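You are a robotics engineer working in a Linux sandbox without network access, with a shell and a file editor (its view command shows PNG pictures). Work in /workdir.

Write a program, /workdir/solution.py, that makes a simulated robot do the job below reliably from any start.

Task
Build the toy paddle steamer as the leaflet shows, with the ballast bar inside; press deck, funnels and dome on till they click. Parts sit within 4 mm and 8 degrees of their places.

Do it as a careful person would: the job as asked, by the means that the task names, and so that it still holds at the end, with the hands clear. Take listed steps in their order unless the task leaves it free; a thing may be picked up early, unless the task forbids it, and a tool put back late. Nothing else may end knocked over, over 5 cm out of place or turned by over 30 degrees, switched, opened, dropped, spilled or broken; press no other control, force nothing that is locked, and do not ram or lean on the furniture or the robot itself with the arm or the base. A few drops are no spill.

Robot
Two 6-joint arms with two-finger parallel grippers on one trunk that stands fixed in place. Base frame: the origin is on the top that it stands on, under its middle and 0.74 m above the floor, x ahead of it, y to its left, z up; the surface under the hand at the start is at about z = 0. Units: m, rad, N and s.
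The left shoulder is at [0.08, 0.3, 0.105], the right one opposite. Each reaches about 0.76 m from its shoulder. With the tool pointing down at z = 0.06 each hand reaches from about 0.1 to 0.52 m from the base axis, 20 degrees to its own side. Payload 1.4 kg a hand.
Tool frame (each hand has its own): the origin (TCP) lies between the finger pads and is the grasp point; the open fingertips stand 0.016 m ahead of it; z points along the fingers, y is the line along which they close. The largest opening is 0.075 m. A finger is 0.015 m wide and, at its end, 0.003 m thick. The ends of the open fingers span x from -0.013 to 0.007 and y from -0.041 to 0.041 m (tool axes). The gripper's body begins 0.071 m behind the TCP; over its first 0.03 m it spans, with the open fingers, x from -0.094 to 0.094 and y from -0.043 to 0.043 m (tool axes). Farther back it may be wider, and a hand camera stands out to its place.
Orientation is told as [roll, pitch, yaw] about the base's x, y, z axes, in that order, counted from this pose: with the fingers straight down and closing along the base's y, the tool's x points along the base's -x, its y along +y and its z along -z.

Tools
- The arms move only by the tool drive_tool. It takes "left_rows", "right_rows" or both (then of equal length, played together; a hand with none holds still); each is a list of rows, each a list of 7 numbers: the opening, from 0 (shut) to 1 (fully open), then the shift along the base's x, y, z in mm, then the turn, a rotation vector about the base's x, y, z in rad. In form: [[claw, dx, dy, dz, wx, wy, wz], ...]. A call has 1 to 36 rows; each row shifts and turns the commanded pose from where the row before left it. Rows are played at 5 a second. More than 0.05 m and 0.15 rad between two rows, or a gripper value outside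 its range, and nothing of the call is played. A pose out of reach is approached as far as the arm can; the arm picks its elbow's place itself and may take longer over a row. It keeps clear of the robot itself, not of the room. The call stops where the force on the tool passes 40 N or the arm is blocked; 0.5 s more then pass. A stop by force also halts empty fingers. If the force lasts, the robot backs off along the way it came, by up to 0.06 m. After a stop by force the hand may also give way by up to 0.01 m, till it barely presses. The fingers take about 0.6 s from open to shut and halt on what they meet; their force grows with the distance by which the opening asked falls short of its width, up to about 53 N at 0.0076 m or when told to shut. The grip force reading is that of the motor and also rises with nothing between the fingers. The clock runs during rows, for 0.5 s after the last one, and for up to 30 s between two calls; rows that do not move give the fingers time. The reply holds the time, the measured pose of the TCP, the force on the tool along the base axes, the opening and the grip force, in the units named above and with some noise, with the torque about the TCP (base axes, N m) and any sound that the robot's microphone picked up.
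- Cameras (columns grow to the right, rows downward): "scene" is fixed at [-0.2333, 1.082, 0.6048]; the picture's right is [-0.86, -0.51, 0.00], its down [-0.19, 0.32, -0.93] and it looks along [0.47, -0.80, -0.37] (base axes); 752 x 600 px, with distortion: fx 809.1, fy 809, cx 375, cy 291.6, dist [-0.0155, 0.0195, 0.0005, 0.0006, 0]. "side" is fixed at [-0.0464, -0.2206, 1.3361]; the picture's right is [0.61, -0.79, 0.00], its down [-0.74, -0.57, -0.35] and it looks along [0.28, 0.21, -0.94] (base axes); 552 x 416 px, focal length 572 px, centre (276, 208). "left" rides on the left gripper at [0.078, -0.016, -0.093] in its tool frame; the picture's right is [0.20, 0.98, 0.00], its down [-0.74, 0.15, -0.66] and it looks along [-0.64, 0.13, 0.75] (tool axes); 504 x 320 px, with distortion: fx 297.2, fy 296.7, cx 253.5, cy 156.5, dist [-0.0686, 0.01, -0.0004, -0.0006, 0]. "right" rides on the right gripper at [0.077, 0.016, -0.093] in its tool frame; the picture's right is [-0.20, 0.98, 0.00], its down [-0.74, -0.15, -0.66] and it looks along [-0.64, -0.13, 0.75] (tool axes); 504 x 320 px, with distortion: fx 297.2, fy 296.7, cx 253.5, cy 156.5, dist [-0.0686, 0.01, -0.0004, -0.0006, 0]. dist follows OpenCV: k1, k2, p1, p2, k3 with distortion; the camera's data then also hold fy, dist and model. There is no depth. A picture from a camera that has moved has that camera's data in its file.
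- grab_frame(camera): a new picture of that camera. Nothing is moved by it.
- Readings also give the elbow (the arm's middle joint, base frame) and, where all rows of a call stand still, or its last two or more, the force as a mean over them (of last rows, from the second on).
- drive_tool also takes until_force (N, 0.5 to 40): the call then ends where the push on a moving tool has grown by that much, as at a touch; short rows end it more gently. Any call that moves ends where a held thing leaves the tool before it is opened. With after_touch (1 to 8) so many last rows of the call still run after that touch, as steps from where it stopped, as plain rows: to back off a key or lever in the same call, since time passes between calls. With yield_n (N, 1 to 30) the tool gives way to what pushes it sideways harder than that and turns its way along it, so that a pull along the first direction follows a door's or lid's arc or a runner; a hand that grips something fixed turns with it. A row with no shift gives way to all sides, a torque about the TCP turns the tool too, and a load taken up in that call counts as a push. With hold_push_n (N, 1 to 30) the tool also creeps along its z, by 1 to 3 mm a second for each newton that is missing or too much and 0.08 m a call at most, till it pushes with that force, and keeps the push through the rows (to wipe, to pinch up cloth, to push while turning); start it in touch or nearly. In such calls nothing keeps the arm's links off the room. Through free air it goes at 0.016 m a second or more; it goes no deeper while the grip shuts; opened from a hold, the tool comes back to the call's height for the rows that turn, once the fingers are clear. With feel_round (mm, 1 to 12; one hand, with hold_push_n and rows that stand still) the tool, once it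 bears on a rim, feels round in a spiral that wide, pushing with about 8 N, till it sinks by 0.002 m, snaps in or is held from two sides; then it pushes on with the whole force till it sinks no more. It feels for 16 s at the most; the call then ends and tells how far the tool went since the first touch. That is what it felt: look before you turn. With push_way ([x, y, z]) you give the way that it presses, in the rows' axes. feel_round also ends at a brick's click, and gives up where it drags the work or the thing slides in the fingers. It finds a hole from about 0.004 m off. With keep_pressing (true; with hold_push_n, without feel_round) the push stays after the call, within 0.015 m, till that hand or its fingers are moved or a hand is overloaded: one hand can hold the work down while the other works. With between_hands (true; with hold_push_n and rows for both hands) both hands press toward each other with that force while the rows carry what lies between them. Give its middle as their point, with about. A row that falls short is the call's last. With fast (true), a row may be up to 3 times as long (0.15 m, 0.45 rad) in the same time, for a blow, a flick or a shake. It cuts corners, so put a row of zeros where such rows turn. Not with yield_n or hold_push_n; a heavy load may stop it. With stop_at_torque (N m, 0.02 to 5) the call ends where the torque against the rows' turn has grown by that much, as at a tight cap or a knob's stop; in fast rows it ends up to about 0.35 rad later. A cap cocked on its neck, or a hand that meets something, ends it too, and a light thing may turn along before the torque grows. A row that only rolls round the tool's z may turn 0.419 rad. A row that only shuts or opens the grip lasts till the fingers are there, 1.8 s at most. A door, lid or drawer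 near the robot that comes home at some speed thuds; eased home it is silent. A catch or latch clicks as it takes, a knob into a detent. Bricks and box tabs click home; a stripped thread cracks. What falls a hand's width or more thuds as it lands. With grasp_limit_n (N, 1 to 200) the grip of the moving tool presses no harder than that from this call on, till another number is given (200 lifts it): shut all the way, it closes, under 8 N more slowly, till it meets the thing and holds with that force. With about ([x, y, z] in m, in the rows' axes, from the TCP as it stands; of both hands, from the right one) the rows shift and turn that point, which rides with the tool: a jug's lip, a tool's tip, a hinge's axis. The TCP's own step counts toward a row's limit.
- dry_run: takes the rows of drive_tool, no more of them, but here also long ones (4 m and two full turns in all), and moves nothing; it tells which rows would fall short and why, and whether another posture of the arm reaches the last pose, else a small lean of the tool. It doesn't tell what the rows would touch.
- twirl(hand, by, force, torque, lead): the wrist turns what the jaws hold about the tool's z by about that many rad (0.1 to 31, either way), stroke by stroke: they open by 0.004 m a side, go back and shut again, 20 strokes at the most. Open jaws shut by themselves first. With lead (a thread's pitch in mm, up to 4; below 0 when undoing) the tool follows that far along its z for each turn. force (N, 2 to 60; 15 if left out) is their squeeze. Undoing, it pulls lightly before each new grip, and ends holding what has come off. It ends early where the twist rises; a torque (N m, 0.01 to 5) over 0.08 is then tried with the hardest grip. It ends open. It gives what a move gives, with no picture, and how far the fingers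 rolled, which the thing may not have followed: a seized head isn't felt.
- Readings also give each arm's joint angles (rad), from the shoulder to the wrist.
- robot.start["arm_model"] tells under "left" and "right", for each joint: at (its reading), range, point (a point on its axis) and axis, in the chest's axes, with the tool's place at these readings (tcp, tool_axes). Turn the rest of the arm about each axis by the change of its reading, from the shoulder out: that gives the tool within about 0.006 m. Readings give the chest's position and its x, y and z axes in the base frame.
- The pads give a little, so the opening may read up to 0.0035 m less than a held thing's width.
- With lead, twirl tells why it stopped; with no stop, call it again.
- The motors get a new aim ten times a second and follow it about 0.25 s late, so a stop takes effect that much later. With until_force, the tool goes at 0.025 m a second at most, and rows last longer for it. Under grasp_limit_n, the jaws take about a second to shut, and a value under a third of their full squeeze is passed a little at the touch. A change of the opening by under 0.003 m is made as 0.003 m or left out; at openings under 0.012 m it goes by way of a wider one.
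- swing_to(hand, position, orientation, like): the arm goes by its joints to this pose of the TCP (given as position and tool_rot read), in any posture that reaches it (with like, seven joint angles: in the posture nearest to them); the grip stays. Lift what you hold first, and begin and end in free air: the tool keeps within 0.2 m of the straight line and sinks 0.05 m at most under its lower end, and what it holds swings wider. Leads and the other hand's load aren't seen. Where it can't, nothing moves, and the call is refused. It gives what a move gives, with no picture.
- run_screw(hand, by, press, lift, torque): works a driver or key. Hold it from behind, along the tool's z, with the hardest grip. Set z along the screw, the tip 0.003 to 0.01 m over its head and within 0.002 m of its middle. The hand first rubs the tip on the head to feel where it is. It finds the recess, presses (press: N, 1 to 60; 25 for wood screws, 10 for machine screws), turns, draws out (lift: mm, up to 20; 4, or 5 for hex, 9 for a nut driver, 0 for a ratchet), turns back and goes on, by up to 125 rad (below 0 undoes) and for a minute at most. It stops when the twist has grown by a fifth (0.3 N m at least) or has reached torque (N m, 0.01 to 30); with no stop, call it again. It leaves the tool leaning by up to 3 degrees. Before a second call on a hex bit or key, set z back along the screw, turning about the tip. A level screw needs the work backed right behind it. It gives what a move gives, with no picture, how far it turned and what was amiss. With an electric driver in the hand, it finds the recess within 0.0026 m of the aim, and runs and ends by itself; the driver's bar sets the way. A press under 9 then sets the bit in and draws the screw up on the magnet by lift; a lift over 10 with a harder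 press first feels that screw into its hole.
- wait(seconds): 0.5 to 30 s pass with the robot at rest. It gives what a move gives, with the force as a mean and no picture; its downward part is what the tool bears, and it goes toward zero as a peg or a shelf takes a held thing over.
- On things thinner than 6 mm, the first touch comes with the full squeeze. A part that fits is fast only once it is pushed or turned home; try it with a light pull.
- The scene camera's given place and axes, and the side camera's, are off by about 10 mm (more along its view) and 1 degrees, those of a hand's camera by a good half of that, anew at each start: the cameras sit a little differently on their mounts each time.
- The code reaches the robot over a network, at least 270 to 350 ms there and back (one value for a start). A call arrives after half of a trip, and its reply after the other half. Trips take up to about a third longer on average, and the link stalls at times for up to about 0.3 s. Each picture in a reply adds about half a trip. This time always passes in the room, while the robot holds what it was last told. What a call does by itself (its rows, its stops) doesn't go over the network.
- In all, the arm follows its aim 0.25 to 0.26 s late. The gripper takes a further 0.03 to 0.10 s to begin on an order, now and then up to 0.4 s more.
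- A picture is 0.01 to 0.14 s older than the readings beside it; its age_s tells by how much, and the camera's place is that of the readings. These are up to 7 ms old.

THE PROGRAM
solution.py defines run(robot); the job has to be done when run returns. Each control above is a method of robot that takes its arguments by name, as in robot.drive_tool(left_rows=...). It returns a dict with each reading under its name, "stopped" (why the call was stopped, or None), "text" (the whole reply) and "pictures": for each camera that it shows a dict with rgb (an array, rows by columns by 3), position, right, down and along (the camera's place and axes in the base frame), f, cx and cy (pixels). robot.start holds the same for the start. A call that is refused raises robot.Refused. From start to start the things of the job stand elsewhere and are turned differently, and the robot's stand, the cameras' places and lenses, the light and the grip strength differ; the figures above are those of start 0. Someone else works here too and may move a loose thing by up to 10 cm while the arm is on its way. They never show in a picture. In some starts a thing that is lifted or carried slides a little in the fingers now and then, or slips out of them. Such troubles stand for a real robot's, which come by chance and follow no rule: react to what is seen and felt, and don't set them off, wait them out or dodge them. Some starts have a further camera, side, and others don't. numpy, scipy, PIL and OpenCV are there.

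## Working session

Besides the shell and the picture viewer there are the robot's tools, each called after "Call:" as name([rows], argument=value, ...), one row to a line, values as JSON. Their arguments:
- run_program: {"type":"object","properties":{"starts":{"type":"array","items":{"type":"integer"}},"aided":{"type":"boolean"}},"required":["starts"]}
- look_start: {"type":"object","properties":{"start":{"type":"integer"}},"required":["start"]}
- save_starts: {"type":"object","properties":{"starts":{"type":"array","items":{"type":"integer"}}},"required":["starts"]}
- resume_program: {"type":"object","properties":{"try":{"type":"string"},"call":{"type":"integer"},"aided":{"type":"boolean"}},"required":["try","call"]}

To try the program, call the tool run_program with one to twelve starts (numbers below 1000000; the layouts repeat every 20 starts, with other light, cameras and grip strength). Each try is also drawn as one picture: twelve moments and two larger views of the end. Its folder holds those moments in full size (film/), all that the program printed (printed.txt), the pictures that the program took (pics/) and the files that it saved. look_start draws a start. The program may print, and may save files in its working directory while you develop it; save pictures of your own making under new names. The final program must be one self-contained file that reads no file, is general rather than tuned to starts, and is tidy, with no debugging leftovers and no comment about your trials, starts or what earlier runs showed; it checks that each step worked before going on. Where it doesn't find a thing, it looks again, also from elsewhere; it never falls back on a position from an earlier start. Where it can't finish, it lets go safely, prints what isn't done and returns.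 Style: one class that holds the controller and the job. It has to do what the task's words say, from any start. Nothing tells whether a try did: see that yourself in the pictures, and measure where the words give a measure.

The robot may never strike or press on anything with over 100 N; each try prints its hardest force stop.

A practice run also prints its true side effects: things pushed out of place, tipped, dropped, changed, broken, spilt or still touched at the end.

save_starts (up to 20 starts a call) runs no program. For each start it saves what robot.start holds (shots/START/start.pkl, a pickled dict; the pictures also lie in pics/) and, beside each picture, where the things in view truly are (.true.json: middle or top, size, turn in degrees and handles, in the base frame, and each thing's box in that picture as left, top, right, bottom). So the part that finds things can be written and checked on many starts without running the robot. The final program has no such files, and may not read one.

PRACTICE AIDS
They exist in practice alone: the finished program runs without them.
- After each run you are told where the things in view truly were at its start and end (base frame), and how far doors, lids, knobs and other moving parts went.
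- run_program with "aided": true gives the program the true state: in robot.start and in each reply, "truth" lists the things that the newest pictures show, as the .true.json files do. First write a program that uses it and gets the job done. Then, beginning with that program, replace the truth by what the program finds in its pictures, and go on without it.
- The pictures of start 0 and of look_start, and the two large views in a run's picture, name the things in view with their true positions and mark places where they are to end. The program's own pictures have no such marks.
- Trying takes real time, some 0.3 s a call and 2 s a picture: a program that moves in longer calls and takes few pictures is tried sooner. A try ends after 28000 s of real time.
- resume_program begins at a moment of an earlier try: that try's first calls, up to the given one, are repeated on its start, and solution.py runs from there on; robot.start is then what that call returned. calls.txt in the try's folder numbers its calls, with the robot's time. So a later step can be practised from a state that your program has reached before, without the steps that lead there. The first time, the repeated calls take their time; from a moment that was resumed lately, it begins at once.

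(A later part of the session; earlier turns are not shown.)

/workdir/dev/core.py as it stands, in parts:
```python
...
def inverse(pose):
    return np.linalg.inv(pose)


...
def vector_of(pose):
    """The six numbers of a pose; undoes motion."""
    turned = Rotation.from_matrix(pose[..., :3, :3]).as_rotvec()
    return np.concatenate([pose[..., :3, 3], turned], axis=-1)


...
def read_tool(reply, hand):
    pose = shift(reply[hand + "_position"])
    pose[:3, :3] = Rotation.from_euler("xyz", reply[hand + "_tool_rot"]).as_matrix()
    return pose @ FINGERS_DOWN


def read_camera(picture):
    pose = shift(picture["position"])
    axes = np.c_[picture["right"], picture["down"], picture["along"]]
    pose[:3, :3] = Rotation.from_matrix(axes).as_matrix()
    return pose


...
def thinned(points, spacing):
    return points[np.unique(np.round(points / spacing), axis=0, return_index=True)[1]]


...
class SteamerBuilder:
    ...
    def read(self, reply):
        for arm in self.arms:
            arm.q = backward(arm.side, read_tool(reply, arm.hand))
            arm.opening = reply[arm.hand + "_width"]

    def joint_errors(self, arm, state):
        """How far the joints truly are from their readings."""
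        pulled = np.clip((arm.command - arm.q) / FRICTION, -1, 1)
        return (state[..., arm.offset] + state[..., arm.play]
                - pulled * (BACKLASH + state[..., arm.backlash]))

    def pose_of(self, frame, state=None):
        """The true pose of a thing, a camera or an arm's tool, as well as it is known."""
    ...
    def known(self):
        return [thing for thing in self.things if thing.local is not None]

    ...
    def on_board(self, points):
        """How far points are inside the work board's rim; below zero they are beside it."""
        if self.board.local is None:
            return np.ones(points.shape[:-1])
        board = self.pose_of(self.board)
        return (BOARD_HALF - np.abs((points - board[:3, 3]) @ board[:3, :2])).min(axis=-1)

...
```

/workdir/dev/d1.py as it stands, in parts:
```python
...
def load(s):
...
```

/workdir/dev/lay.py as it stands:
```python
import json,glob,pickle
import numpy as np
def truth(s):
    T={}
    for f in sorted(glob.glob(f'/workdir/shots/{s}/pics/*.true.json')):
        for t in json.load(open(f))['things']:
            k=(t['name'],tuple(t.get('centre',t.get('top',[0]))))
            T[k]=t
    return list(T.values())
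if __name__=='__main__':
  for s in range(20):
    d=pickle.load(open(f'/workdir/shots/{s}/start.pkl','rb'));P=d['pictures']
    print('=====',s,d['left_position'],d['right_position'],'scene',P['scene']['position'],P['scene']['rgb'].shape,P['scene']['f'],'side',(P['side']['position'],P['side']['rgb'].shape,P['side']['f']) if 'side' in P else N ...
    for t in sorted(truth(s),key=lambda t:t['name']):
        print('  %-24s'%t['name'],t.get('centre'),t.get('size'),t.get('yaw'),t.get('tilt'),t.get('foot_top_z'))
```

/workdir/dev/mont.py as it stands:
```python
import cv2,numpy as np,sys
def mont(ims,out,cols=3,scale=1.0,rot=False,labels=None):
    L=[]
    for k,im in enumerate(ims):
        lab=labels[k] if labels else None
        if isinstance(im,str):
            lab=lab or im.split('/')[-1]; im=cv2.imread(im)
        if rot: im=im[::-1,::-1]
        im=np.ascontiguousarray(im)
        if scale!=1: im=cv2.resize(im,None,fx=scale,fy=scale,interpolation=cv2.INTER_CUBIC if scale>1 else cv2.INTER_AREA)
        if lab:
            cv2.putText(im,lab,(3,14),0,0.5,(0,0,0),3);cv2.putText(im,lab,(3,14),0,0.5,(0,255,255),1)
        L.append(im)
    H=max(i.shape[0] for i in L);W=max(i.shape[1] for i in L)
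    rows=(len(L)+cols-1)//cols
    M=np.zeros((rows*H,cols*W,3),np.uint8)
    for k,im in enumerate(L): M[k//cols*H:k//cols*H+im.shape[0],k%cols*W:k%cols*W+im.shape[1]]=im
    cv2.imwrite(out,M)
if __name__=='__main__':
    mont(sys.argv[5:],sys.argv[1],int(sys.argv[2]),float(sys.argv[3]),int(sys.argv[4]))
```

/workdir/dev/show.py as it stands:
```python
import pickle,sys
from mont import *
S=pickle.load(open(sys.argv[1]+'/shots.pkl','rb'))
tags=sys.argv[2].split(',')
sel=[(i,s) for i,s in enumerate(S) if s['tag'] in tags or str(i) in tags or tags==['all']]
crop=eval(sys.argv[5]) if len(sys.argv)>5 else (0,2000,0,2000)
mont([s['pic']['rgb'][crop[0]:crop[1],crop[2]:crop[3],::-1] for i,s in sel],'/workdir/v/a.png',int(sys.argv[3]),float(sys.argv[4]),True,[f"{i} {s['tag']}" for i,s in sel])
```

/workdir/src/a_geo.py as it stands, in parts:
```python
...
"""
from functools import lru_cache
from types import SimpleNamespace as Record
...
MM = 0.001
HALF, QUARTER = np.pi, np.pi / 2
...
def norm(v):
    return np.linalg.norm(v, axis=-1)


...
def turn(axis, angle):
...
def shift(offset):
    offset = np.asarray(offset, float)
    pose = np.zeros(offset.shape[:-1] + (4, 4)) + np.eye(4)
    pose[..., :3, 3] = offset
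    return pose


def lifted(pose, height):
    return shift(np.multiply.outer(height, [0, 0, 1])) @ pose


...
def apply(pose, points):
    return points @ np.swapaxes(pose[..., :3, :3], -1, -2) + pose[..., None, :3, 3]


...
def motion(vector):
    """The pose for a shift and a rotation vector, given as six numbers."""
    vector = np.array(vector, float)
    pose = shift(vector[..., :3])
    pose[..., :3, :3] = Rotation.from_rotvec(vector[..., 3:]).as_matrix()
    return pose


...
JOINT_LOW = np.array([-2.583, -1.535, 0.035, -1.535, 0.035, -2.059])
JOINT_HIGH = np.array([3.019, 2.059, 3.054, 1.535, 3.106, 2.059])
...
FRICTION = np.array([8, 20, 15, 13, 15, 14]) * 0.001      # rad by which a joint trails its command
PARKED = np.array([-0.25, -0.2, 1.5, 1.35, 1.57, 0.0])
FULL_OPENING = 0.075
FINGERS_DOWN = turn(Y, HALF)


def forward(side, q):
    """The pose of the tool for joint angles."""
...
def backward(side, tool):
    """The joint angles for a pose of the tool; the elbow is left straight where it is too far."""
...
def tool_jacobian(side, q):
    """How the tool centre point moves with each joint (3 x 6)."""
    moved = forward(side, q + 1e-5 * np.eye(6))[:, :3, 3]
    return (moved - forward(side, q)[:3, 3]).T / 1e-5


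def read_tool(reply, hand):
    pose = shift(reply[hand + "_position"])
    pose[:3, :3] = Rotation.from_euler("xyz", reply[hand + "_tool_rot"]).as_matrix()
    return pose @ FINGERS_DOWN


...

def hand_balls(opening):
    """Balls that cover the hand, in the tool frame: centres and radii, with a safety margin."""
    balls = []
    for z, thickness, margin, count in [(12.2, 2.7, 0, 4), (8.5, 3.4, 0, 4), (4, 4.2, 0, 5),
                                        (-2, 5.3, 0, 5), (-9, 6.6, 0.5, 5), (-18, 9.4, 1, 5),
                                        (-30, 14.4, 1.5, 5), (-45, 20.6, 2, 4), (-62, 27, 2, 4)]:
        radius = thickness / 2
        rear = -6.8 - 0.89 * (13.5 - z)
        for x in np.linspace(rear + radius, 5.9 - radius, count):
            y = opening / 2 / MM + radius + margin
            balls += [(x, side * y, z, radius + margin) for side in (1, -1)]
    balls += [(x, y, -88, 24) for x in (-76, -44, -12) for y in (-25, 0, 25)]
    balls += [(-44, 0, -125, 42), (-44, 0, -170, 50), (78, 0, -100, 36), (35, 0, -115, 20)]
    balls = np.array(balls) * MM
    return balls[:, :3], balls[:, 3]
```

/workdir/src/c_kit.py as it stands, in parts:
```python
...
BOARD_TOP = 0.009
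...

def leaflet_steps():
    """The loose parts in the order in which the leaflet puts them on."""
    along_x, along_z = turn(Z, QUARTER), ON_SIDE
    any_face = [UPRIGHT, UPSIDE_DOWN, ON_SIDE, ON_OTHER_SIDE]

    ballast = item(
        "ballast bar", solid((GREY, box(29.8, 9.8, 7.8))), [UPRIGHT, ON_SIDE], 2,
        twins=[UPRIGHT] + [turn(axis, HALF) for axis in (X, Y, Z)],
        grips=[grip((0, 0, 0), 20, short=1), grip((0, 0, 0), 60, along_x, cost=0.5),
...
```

```bash
cd /workdir; for r in runs/00[2-7]*; do python3 -c "
import pickle,sys,collections
try:
  S=pickle.load(open('$r/shots.pkl','rb'));print('$r',collections.Counter(s['tag'] for s in S))
except Exception as e: print('$r',e)
"; done; cd dev; python3 lay.py | head -20; python3 - <<E
import json,glob
print(open('/workdir/shots/0/pics/'+sorted(__import__('os').listdir('/workdir/shots/0/pics'))[2]).read()[:1500])
E
```

```text
runs/002_start0 [Errno 2] No such file or directory: 'runs/002_start0/shots.pkl'
runs/003_start0 [Errno 2] No such file or directory: 'runs/003_start0/shots.pkl'
runs/003_start8 [Errno 2] No such file or directory: 'runs/003_start8/shots.pkl'
runs/004_start0 Counter({'wheel': 5, 'ballast': 5, 'cabin': 5, 'deck': 5, 'funnel': 5, 'stern': 5, 'mid': 5, 'hull': 5, 'bow': 5, 'mast': 5, 'roof': 5, 'dome': 5, 'barrel': 5, 'buoy': 5, 'house': 5})
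runs/005_start18 Counter({'fing': 12, 'grip': 10, 'gs': 5, 'ballast': 5, 'barrel': 5, 'house': 5, 'dome': 5})
runs/006_start0 Counter({'above': 3, 'touch': 3})
runs/007_start0 Counter({'0': 13, '5': 12, '1': 6, '2': 6, '3': 6, '4': 6})
===== 0 [0.3989, 0.2927, 0.1123] [0.3979, -0.2934, 0.1211] scene [-0.2333  1.082   0.6048] (600, 752, 3) 809.1 side (array([-0.0464, -0.2206,  1.3361]), (416, 552, 3), 571.5) (320, 504, 3) 297.2
  ballast bar              [0.252, 0.201, 0.017] [0.06, 0.02, 0.016] -133.0 0 [0.009, 0.025]
  cabin roof               [0.465, -0.12, 0.03] [0.11, 0.052, 0.021] -90.0 0 [0.019, 0.04]
  grey work board          [0.365, 0.08, 0.02] [0.72, 0.3, 0.04] -90.0 0 [0.0, 0.04]
  paddle steamer leaflet   [0.615, 0.093, 0.133] [0.42, 0.193, 0.265] -90.0 0 [0.0, 0.265]
  paddle wheel             [0.27, 0.279, 0.036] [0.048, 0.08, 0.048] -90.0 11 [0.008, 0.064]
  toy barrel               [0.424, -0.235, 0.022] [0.021, 0.021, 0.026] 51.0 0 [0.009, 0.035]
  toy cabin                [0.376, 0.301, 0.023] [0.104, 0.046, 0.028] -105.0 0 [0.009, 0.037]
  toy deck                 [0.465, 0.315, 0.04] [0.172, 0.058, 0.061] -90.0 0 [0.009, 0.07]
  toy funnel               [0.456, 0.179, 0.02] [0.022, 0.022, 0.044] 143.0 90 [0.009, 0.031]
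  toy funnel               [0.433, 0.114, 0.02] [0.022, 0.022, 0.044] 11.0 90 [0.009, 0.031]
  toy hull                 [0.345, 0.081, 0.037] [0.289, 0.076, 0.056] -90.0 0 [0.009, 0.065]
  toy lifebuoy             [0.218, -0.215, 0.014] [0.033, 0.033, 0.01] -42.0 0 [0.009, 0.019]
  toy mast                 [0.275, -0.11, 0.049] [0.016, 0.016, 0.08] -90.0 0 [0.009, 0.089]
  toy wheelhouse           [0.195, -0.141, 0.024] [0.032, 0.032, 0.038] 127.0 14 [0.0, 0.047]
  wheelhouse dome          [0.513, -0.241, 0.018] [0.038, 0.038, 0.018] 46.0 0 [0.009, 0.027]
  yellow t-shirt           [0.324, 0.614, 0.032] None None None None
===== 1 [0.3967, 0.2923, 0.1127] [0.3978, -0.2945, 0.1216] scene [-0.3743  1.135   0.4639] (600, 752, 3) 809.1 side (array([0.2042, 0.1937, 1.4451]), (416, 552, 3), 571.5) (320, 504, 3) 297.2
  ballast bar              [0.411, 0.377, 0.017] [0.06, 0.02, 0.016] 155.0 0 [0.009, 0.025]
  cabin roof               [0.415, -0.07, 0.03] [0.11, 0.052, 0.021] -90.0 0 [0.019, 0.04]
{"time_s": 0.0, "things": [{"name": "ballast bar", "centre": [0.252, 0.201, 0.017], "size": [0.06, 0.02, 0.016], "yaw": -133.0, "tilt": 0, "foot_top_z": [0.009, 0.025]}, {"name": "paddle wheel", "centre": [0.27, 0.279, 0.036], "size": [0.048, 0.08, 0.048], "yaw": -90.0, "tilt": 11, "foot_top_z": [0.008, 0.064]}, {"name": "toy cabin", "centre": [0.376, 0.301, 0.023], "size": [0.104, 0.046, 0.028], "yaw": -105.0, "tilt": 0, "foot_top_z": [0.009, 0.037], "box": [172, -17, 395, 101]}, {"name": "cabin roof", "centre": [0.465, -0.12, 0.03], "size": [0.11, 0.052, 0.021], "yaw": -90.0, "tilt": 0, "foot_top_z": [0.019, 0.04]}, {"name": "toy wheelhouse", "centre": [0.195, -0.141, 0.024], "size": [0.032, 0.032, 0.038], "yaw": 127.0, "tilt": 14, "foot_top_z": [0.0, 0.047]}, {"name": "toy lifebuoy",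 "centre": [0.218, -0.215, 0.014], "size": [0.033, 0.033, 0.01], "yaw": -42.0, "tilt": 0, "foot_top_z": [0.009, 0.019]}, {"name": "toy barrel", "centre": [0.424, -0.235, 0.022], "size": [0.021, 0.021, 0.026], "yaw": 51.0, "tilt": 0, "foot_top_z": [0.009, 0.035]}, {"name": "toy mast", "centre": [0.275, -0.11, 0.049], "size": [0.016, 0.016, 0.08], "yaw": -90.0, "tilt": 0, "foot_top_z": [0.009, 0.089]}, {"name": "toy deck", "centre": [0.465, 0.315, 0.04], "size": [0.172, 0.058, 0.061], "yaw": -90.0, "tilt": 0, "foot_top_z": [0.009, 0.07], "box": [153, 87, 398, 208]}, {"name": "toy funnel", "centre": [0.456, 0.179, 0.02], "size": [0.022, 0.022, 0.044], "yaw": 143.0, "tilt": 90, "foot_top_z": [0.009Traceback (most recent call last):
  File "/workdir/dev/lay.py", line 15, in <module>
    print('  %-24s'%t['name'],t.get('centre'),t.get('size'),t.get('yaw'),t.get('tilt'),t.get('foot_top_z'))
    ~~~~~^^^^^^^^^^^^^^^^^^^^^^^^^^^^^^^^^^^^^^^^^^^^^^^^^^^^^^^^^^^^^^^^^^^^^^^^^^^^^^^^^^^^^^^^^^^^^^^^^^
BrokenPipeError: [Errno 32] Broken pipe
```

```bash
cd /workdir; ls runs/002_start0 runs/002_start0/pics runs/003_start0/pics runs/003_start8/pics | head -70; cd dev; python3 show.py ../runs/004_start0 0,5,10,15,20,25,30,35,40,45,50,55 4 0.9
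```

```text
runs/002_start0:
calls.txt
film
film.png
log.pkl
pics
printed.txt
solution.py

runs/002_start0/pics:
000_left.json
000_left.png
000_right.json
000_right.png
000_scene.json
000_scene.png
000_side.json
000_side.png
003_left.json
003_left.png
006_left.json
006_left.png
008_left.json
008_left.png
010_left.json
010_left.png
013_left.json
013_left.png
015_left.json
015_left.png
017_left.json
017_left.png
020_left.json
020_left.png
022_left.json
022_left.png
024_left.json
024_left.png
027_left.json
027_left.png
029_left.json
029_left.png
031_left.json
031_left.png

runs/003_start0/pics:
000_left.json
000_left.png
000_right.json
000_right.png
000_scene.json
000_scene.png
000_side.json
000_side.png

runs/003_start8/pics:
000_left.json
000_left.png
000_right.json
000_right.png
000_scene.json
000_scene.png
000_side.json
000_side.png
```

View /workdir/v/a.png

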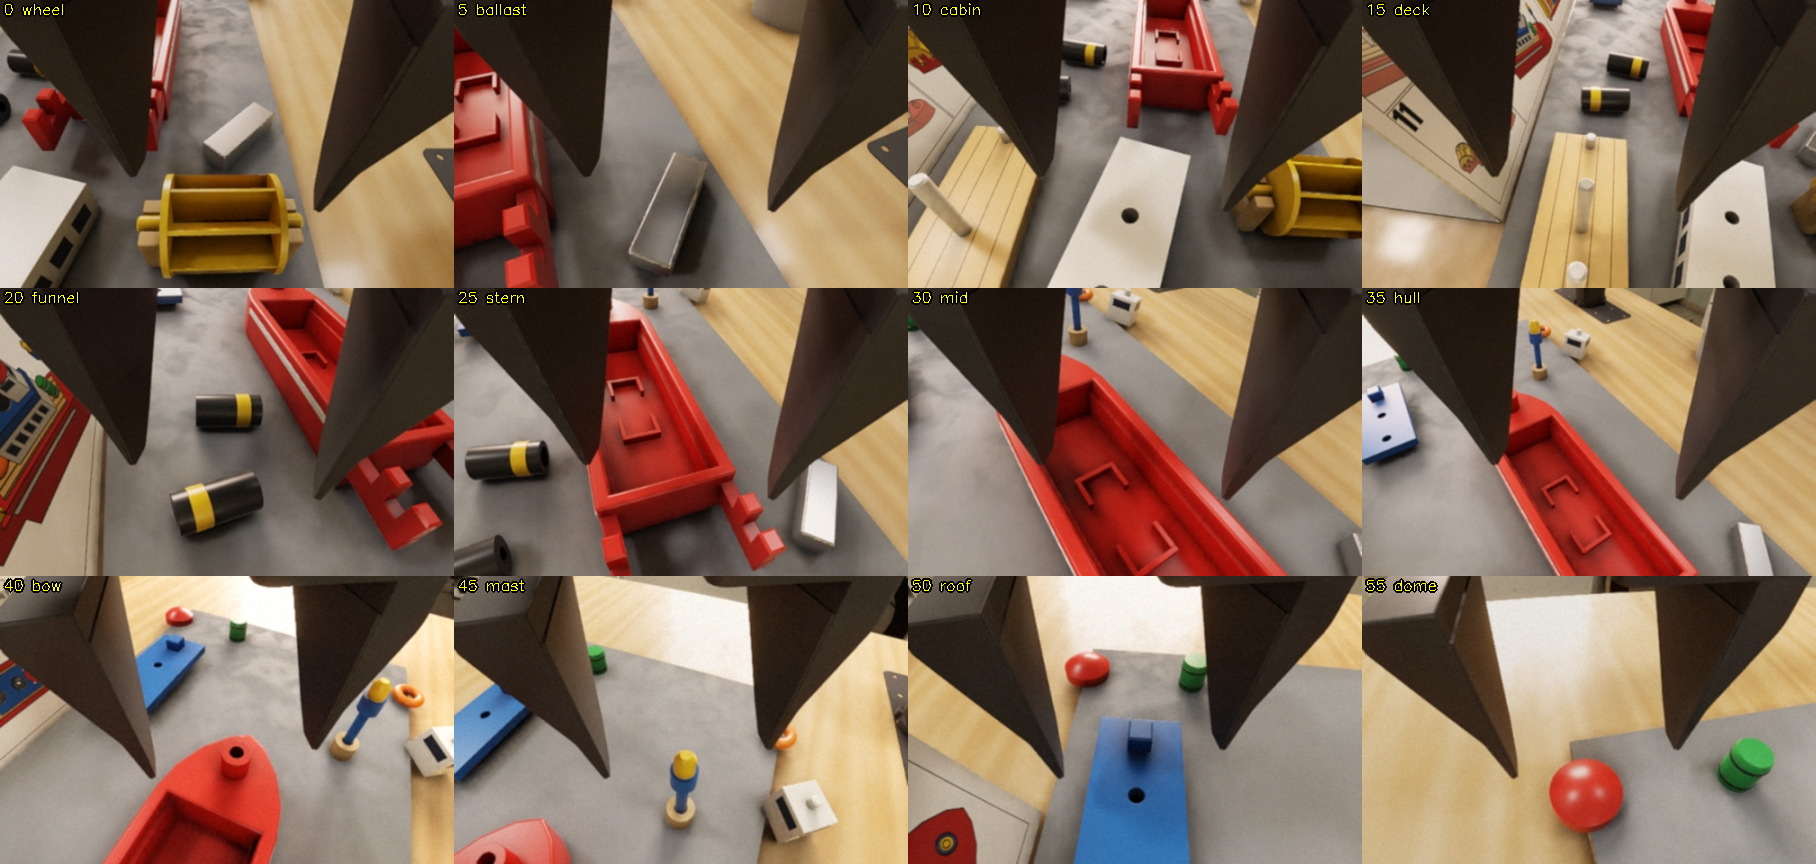

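```bash
cd /workdir; df -h . | tail -1; cd dev; export OMP_NUM_THREADS=1; python3 - <<E
from d1 import *
S=pickle.load(open('/workdir/runs/008_start27/shots.pkl','rb'))
print({k:v for k,v in S[3]['pic'].items() if k!='rgb'})
np.set_printoptions(precision=6)
print(S[3]['pic']['right'],S[3]['pic']['position'])
np.set_printoptions(precision=2)
m0=None
for x in S[:9]:
    if x['cam']!='left':continue
    m=inverse(read_tool(x['st'],'left'))@read_camera(x['pic'])
    if m0 is None:m0=m
    print(vector_of(m@inverse(m0))*1000)
for s in range(20):
    T=truth(s);b=[t for t in T if 'board' in t['name']][-1]['centre']
    print(s,b[:2],[(t['name'][-5:],np.round(np.array(t['centre'][:2])-b[:2],2).tolist(),t.get('yaw'),t.get('tilt')) for t in T if t['name'] in('toy deck','toy cabin','cabin roof','paddle wheel')])
E
python3 show.py ../runs/004_start0 20,21,22,23,24,25 3 1.3
```

```text
/dev/vda        252G  2.7G   79G   4% /
{'position': array([0.28, 0.23, 0.39]), 'right': array([ 0.58, -0.8 ,  0.16]), 'down': array([-0.79, -0.6 , -0.13]), 'along': array([ 0.2 , -0.05, -0.98]), 'f': 297.2, 'cx': 253.5, 'cy': 156.5, 'fy': 296.7, 'dist': array([-0.07,  0.01, -0.  , -0.  ,  0.  ]), 'model': 'radial', 'age_s': 0.026}
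[ 0.5804 -0.7988  0.1587] [0.2818 0.2317 0.393 ]
[ 0.  0. -0. -0. -0. -0.]
[-0.07 -0.49  0.29  2.81 -0.72  5.92]
[ 0.38 -0.44 -0.63 -0.75  0.99 -2.39]
[ 0.8  -0.45 -0.59  0.81  5.23 -9.3 ]
[-0.35  0.29  0.03 -1.44  0.3  -4.14]
[ 0.2   0.96 -0.43 -5.15  0.56  4.08]
[-0.41  0.37  0.15 -1.62 -3.48  2.31]
[-0.3   0.27 -0.19 -1.59 -0.73  7.5 ]
0 [0.365, 0.08] [('wheel', [-0.09, 0.2], -90.0, 11), ('cabin', [0.01, 0.22], -105.0, 0), (' roof', [0.1, -0.2], -90.0, 0), (' deck', [0.1, 0.24], -90.0, 0)]
1 [0.315, 0.13] [('wheel', [-0.1, 0.2], -90.0, 11), ('cabin', [-0.13, 0.31], 118.0, 0), (' roof', [0.1, -0.2], -90.0, 0), (' deck', [0.14, 0.32], 175.0, 0)]
2 [0.315, 0.03] [('wheel', [-0.1, 0.2], -90.0, 11), ('cabin', [-0.02, 0.33], 83.0, 0), (' roof', [0.1, -0.2], -90.0, 0), (' deck', [0.08, 0.21], 96.0, 0)]
3 [0.315, -0.02] [('wheel', [-0.1, 0.2], -90.0, 11), ('cabin', [0.0, 0.27], -90.0, 0), (' roof', [0.1, -0.2], -90.0, 0), (' deck', [0.1, 0.24], -90.0, 0)]
4 [0.315, 0.08] [('wheel', [-0.1, 0.2], -90.0, 11), ('cabin', [-0.04, 0.3], 85.0, 0), (' roof', [0.1, -0.2], -90.0, 0), (' deck', [0.1, 0.24], -90.0, 0)]
5 [0.365, -0.07] [('wheel', [-0.09, 0.2], -90.0, 11), ('cabin', [-0.14, 0.06], -73.0, 0), (' roof', [0.1, -0.2], -90.0, 0), (' deck', [0.06, 0.28], -14.0, 0)]
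6 [0.315, -0.02] [('wheel', [-0.1, 0.2], -90.0, 11), ('cabin', [-0.17, 0.32], 99.0, 11), (' roof', [0.1, -0.2], -90.0, 0), (' deck', [0.02, 0.3], 112.0, 0)]
7 [0.365, 0.03] [('wheel', [-0.09, 0.2], -90.0, 11), ('cabin', [0.11, 0.23], 99.0, 0), (' roof', [0.1, -0.2], -90.0, 0), (' deck', [-0.16, 0.07], -46.0, 6)]
8 [0.502, -0.14] [('wheel', [-0.28, 0.32], -90.0, 11), ('cabin', [-0.18, 0.36], 107.0, 0), (' roof', [-0.09, -0.08], -90.0, 0), (' deck', [-0.07, 0.45], -98.0, 0)]
9 [0.365, 0.03] [('wheel', [-0.09, 0.2], -90.0, 11), ('cabin', [-0.05, 0.31], 51.0, 0), (' roof', [0.1, -0.2], -90.0, 0), (' deck', [0.07, 0.23], 81.0, 0)]
10 [0.365, 0.13] [('wheel', [-0.09, 0.2], -90.0, 11), ('cabin', [-0.03, 0.31], 89.0, 0), (' roof', [0.1, -0.2], -90.0, 0), (' deck', [0.12, 0.3], -166.0, 0)]
11 [0.315, -0.07] [('wheel', [-0.1, 0.2], -90.0, 11), ('cabin', [-0.16, 0.09], -120.0, 10), (' roof', [0.1, -0.2], -90.0, 0), (' deck', [0.11, 0.31], 105.0, 0)]
12 [0.315, 0.03] [('wheel', [-0.1, 0.2], -90.0, 11), ('cabin', [0.0, 0.27], -90.0, 0), (' roof', [0.1, -0.2], -90.0, 0), (' deck', [0.16, 0.3], -41.0, 6)]
13 [0.552, -0.04] [('wheel', [-0.28, 0.32], -90.0, 11), ('cabin', [-0.27, 0.48], 177.0, 0), (' roof', [-0.09, -0.08], -90.0, 0), (' deck', [-0.04, 0.44], 8.0, 0)]
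14 [0.365, 0.03] [('wheel', [-0.09, 0.2], -90.0, 11), ('cabin', [-0.0, 0.32], 1.0, 0), (' roof', [0.1, -0.2], -90.0, 0), (' deck', [0.08, 0.18], -100.0, 0)]
15 [0.365, -0.07] [('wheel', [-0.09, 0.2], -90.0, 11), ('cabin', [-0.03, 0.34], -32.0, 0), (' roof', [0.1, -0.2], -90.0, 0), (' deck', [0.1, 0.24], -90.0, 0)]
16 [0.365, 0.13] [('wheel', [-0.09, 0.2], -90.0, 11), ('cabin', [0.0, 0.27], -90.0, 0), (' roof', [0.1, -0.2], -90.0, 0), (' deck', [0.15, 0.28], 6.0, 0)]
17 [0.315, -0.02] [('wheel', [-0.1, 0.2], -90.0, 11), ('cabin', [-0.03, 0.33], -117.0, 0), (' roof', [0.1, -0.2], -90.0, 0), (' deck', [0.1, 0.24], -90.0, 0)]
18 [0.365, 0.03] [('wheel', [-0.09, 0.2], -90.0, 11), ('cabin', [-0.13, 0.06], 31.0, 0), (' roof', [0.1, -0.2], -90.0, 0), (' deck', [0.15, 0.31], -144.0, 0)]
19 [0.315, -0.02] [('wheel', [-0.1, 0.2], -90.0, 11), ('cabin', [-0.02, 0.34], 69.0, 0), (' roof', [0.1, -0.2], -90.0, 0), (' deck', [0.07, 0.3], 92.0, 0)]
```

View /workdir/v/a.png

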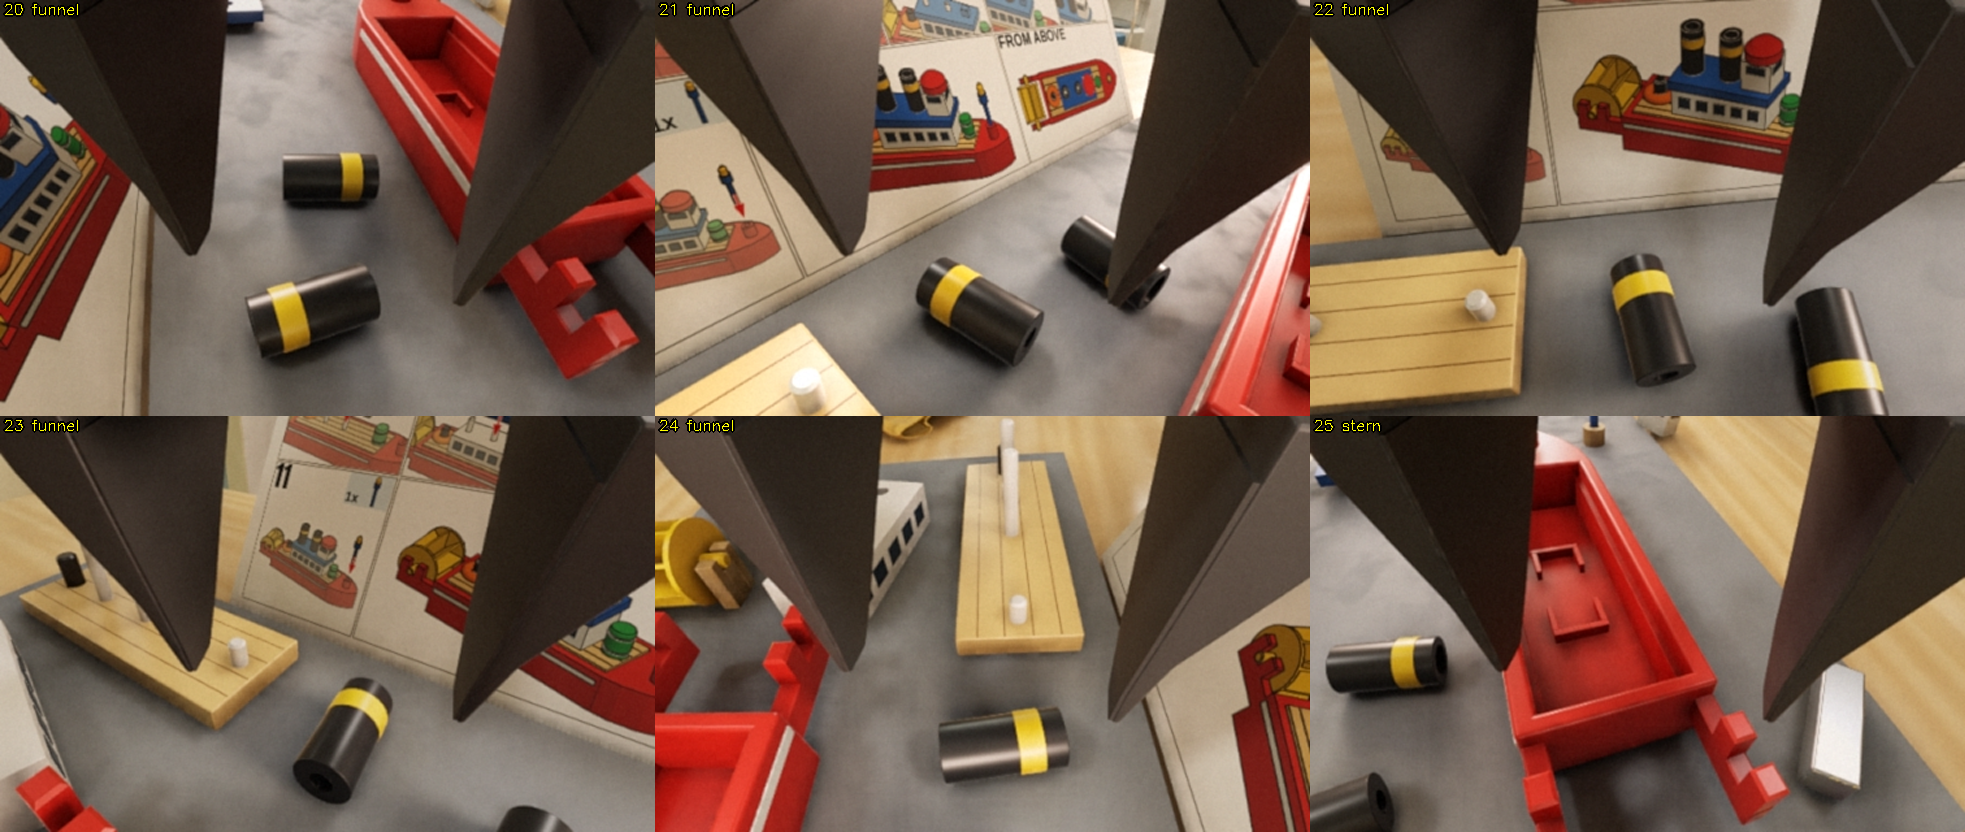

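```bash
cd /workdir; python3 - <<'E'
import re
p='src/a_geo.py';s=open(p).read()
s=s.replace('''def read_tool(reply, hand):''','''def posture(side, tool):
    """Joint angles for a pose; where the wrist cannot turn so far, the position comes first."""
    q = backward(side, tool)
    for _ in range(6):
        q = q.clip(JOINT_LOW + 0.025, JOINT_HIGH - 0.025)
        miss = tool[:3, 3] - forward(side, q)[:3, 3]
        if norm(miss) < 0.00005:
            break
        slopes = tool_jacobian(side, q)[:, :3]
        q[:3] += np.linalg.solve(slopes.T @ slopes + 0.0005 * np.eye(3), slopes.T @ miss)
    return q.clip(JOINT_LOW, JOINT_HIGH)


def steps_between(poses):
    """The shifts and turns, in the base axes, that lead from each pose to the next."""
    steps = vector_of(poses[1:] @ inverse(poses[:-1]))
    steps[:, :3] = np.diff(poses[:, :3, 3], axis=0)
    return steps


def straight(start, end, stride):
    """Poses along a straight line, at most `stride` apart and closer together near its end."""
    whole = steps_between(np.array([start, end]))[0]
    length = max(norm(whole[:3]), 0.2 * norm(whole[3:]), 1e-6)
    left = [0.0]
    while left[-1] < length:
        left.append(left[-1] + min(stride, 0.0007 + left[-1]))
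    poses = motion(np.outer(1 - np.array(left[-2::-1]) / left[-1], whole))
    return shift(start[:3, 3]) @ poses @ shift(-start[:3, 3]) @ start


def read_tool(reply, hand):''')
s=s.replace('''def hand_balls(opening):''','''@lru_cache(maxsize=64)
def hand_balls(opening):''')
s=s.replace("(-44, 0, -170, 50),","(-44, 0, -195, 65),")
s=s.replace("FINGERS_DOWN = turn(Y, HALF)\n","FINGERS_DOWN = turn(Y, HALF)\nPAD = np.array([-0.5, 0, 7.5]) * MM                       # the middle of the pads in the tool frame\nTIP = np.array([-0.5, 0, 14.3]) * MM\n")
open(p,'w').write(s)

p='src/c_kit.py';s=open(p).read()
s=s.replace('''def leaflet_steps():''','''def grasps_of(part):
    """All the ways to hold a part: poses of the tool in its frame, with widths and costs."""
    own = cKDTree(part.shape.points)
    ways = (turn(Y, np.arange(36) * HALF / 18)[:, None] @ turn(Z, [0, HALF])).reshape(-1, 4, 4)
    found = []
    for hold in part.grips:
        centres, radii = hand_balls(hold.width + 0.002)
        for short, cost in [(0, 0), (0.0025, 0.15), (0.005, 0.8)]:
            tools = hold.frame @ ways @ shift(-PAD - [0, 0, hold.short + short])
            free = (own.query(apply(tools, centres))[0] > radii).all(axis=1)
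            found += [(tool, hold.width, hold.cost + cost) for tool in tools[free]]
    tools, widths, costs = map(np.array, zip(*found))
    return Record(tools=tools, widths=widths, costs=costs)


def leaflet_steps():''')
open(p,'w').write(s)
E
cat > src/g_move.py <<'E'
    # -----------------------------------------------------------------------------------------
    # Moving the arms
    # -----------------------------------------------------------------------------------------

    def tool_at(self, arm, q):
        """Where the tool truly is at such readings of the joints."""
        return motion(self.state[arm.slot]) @ forward(arm.side, q + self.joint_errors(arm, self.state))

    def readings_for(self, arm, tool):
        """What the joints read when the tool truly is at that pose, in their range or not."""
        foot = motion(self.state[arm.slot])
        return backward(arm.side, inverse(foot) @ tool) - self.joint_errors(arm, self.state)

    def posture_for(self, arm, tool):
        return posture(arm.side, forward(arm.side, self.readings_for(arm, tool)))

    def drive(self, arm, commands, pace=1.0, rest=1, **options):
        """Plays the rows that lead the arm's command through the given joint angles."""
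        path = [arm.command]
        for goal in np.clip(commands, JOINT_LOW, JOINT_HIGH):
            steps = 6 * steps_between(forward(arm.side, np.linspace(path[-1], goal, 7)))
            count = max(norm(steps[:, :3]).max() / 0.045, norm(steps[:, 3:]).max() / 0.135) / pace
            path += list(np.linspace(path[-1], goal, int(count) + 2)[1:])
        path += path[-1:] * rest
        rows = [[float(arm.claw), *(step[:3] / MM).tolist(), *step[3:].tolist()]
                for step in steps_between(forward(arm.side, np.array(path)))]
        for first in range(0, len(rows), 36):
            reply = self.robot.drive_tool(**{arm.hand + "_rows": rows[first:first + 36]}, **options)
            self.read(reply)
            if reply["stopped"] or "out of reach" in reply["text"]:
                arm.command, arm.in_step = arm.q, False
                raise RuntimeError(f"the {arm.hand} arm stopped: {reply['stopped'] or 'out of reach'}")
        arm.command = path[-1]

    def fall_in_step(self, arm):
        """After a stop the commanded pose is not known; a swing on the spot sets it anew."""
        tool = forward(arm.side, arm.command)
        angles = Rotation.from_matrix((tool @ FINGERS_DOWN)[:3, :3]).as_euler("xyz")
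        with suppress(self.robot.Refused):
            self.read(self.robot.swing_to(hand=arm.hand, position=tool[:3, 3].tolist(),
                                          orientation=angles.tolist()))
            arm.in_step = True

    def follow(self, arm, postures, **options):
        """Moves through postures, commanding each joint ahead by as much as friction holds it back."""
        at, lead, commands = arm.q, arm.command - arm.q, []
        for q in postures:
            moving = np.abs(q - at) > 0.0006
            lead = np.where(moving, np.where(q > at, arm.lag[0], -arm.lag[1]), lead)
            at = np.where(moving, q, at)
            commands.append(at + lead.clip(-arm.lag[1], arm.lag[0]))
        self.drive(arm, commands, **options)

    def glide(self, arm, *tools, stride=0.006, **options):
        """Moves the tool in straight lines through poses."""
        tools = [self.pose_of(arm), *tools]
        postures = [self.posture_for(arm, tool)
                    for start, end in zip(tools, tools[1:]) for tool in straight(start, end, stride)]
        self.follow(arm, postures, **options)
        return postures

    def line_up(self, arm, tool, way, tolerance=0.0004):
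        """Brings the tool exactly to a pose in free air, arriving along the way it will go on."""
        before = shift(-0.004 * way) @ tool
        for _ in range(3):
            goal = self.glide(arm, before, tool, rest=2)[-1]
            direction = (arm.command < goal).astype(int), np.arange(6)
            trail = arm.lag[direction] + 0.8 * np.sign(arm.command - goal) * (goal - arm.q)
            arm.lag[direction] = trail.clip(0.1 * FRICTION, 2.5 * FRICTION)
            miss = vector_of(inverse(self.tool_at(arm, self.posture_for(arm, tool))) @ self.pose_of(arm))
            if norm(np.cross(tool[:3, :3] @ miss[:3], way)) < tolerance > 0.1 * norm(miss[3:]):
                break

    def set_opening(self, arm, width):
        arm.claw = min(width / FULL_OPENING, 1.0)
        self.drive(arm, [arm.command], grasp_limit_n=GRIP_FORCE)

    def surroundings(self, without=None):
        """A search tree of points on everything that a hand must not touch, but for the table."""
        solids = [(thing.shape, self.pose_of(thing))
                  for thing in self.known() if thing is not without and thing is not self.board]
        solids += [(shape, self.pose_of(self.board) @ pose) for shape, pose in self.fixtures]
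        points = np.vstack([apply(pose, shape.points) for shape, pose in solids] + [self.keep_out])
        return cKDTree(points, balanced_tree=False, compact_nodes=False)

    def height_of(self, points):
        """How far points are above the board or the table."""
        return points[..., 2] - BOARD_TOP * (self.on_board(points) > -0.005)

    def clearance(self, arm, tools, surroundings):
        """How near the hand and its load come to anything, for each pose of the tool."""
        centres, radii = hand_balls(round(max(arm.opening, arm.claw * FULL_OPENING), 3))
        if arm.load:
            load = apply(arm.hold, thinned(arm.load.shape.points, 0.008))
            centres, radii = np.vstack([centres, load]), np.r_[radii, np.full(len(load), 0.002)]
        placed = apply(tools, centres)
        near = surroundings.query(placed, eps=0.1, distance_upper_bound=0.1)[0]
        return (np.minimum(near, self.height_of(placed)) - radii).min(axis=-1)

    def travel(self, arm, goal):
        """Goes to a posture: up as far as is needed to clear everything, across, and down."""
        for other in self.arms:
            if other is not arm and norm(other.q - PARKED) > 0.2 and goal is not PARKED:
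                self.travel(other, PARKED)
        surroundings = self.surroundings(arm.load)
        ends = [self.pose_of(arm), self.tool_at(arm, goal)]
        wanted = min(0.02, 0.008 + self.clearance(arm, np.array(ends), surroundings).min())
        routes = []
        for drawn_in, height in product((0, 0.5, 1), np.arange(0.03, 0.3, 0.025)):
            rises = [np.linspace(0, max(height - end[2, 3], 0), 5) for end in ends]
            up, down = [[self.posture_for(arm, tool) for tool in lifted(end, np.unique(rise))]
                        for end, rise in zip(ends, rises)]
            tops = np.array([up[-1], down[-1]])
            inner = np.unique(0) if not drawn_in else None
            across = [tops[0], *(tops + drawn_in * (PARKED - tops) * [0, 1, 1, 1, 1, 0]), tops[1]]
            way = np.vstack([np.linspace(a, b, int(norm(b - a) / 0.05) + 1)
                             for a, b in zip(across, across[1:])] + [tops[1]])
            room = self.clearance(arm, self.tool_at(arm, way), surroundings).min()
            routes.append((room, up[1:] + across[1:3] * bool(drawn_in) + down[::-1]))
            if room > max(wanted, 0.012):
                break
        self.follow(arm, max(routes, key=lambda route: route[0])[1], pace=0.6 if arm.load else 1.0)
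        if not arm.in_step:
            self.fall_in_step(arm)

E
sed -i '/inner = np.unique(0)/d' src/g_move.py
sed -i 's/^from functools import lru_cache/from contextlib import suppress\nfrom functools import lru_cache\nfrom itertools import product/' src/a_geo.py
```

```text
(no output)
```

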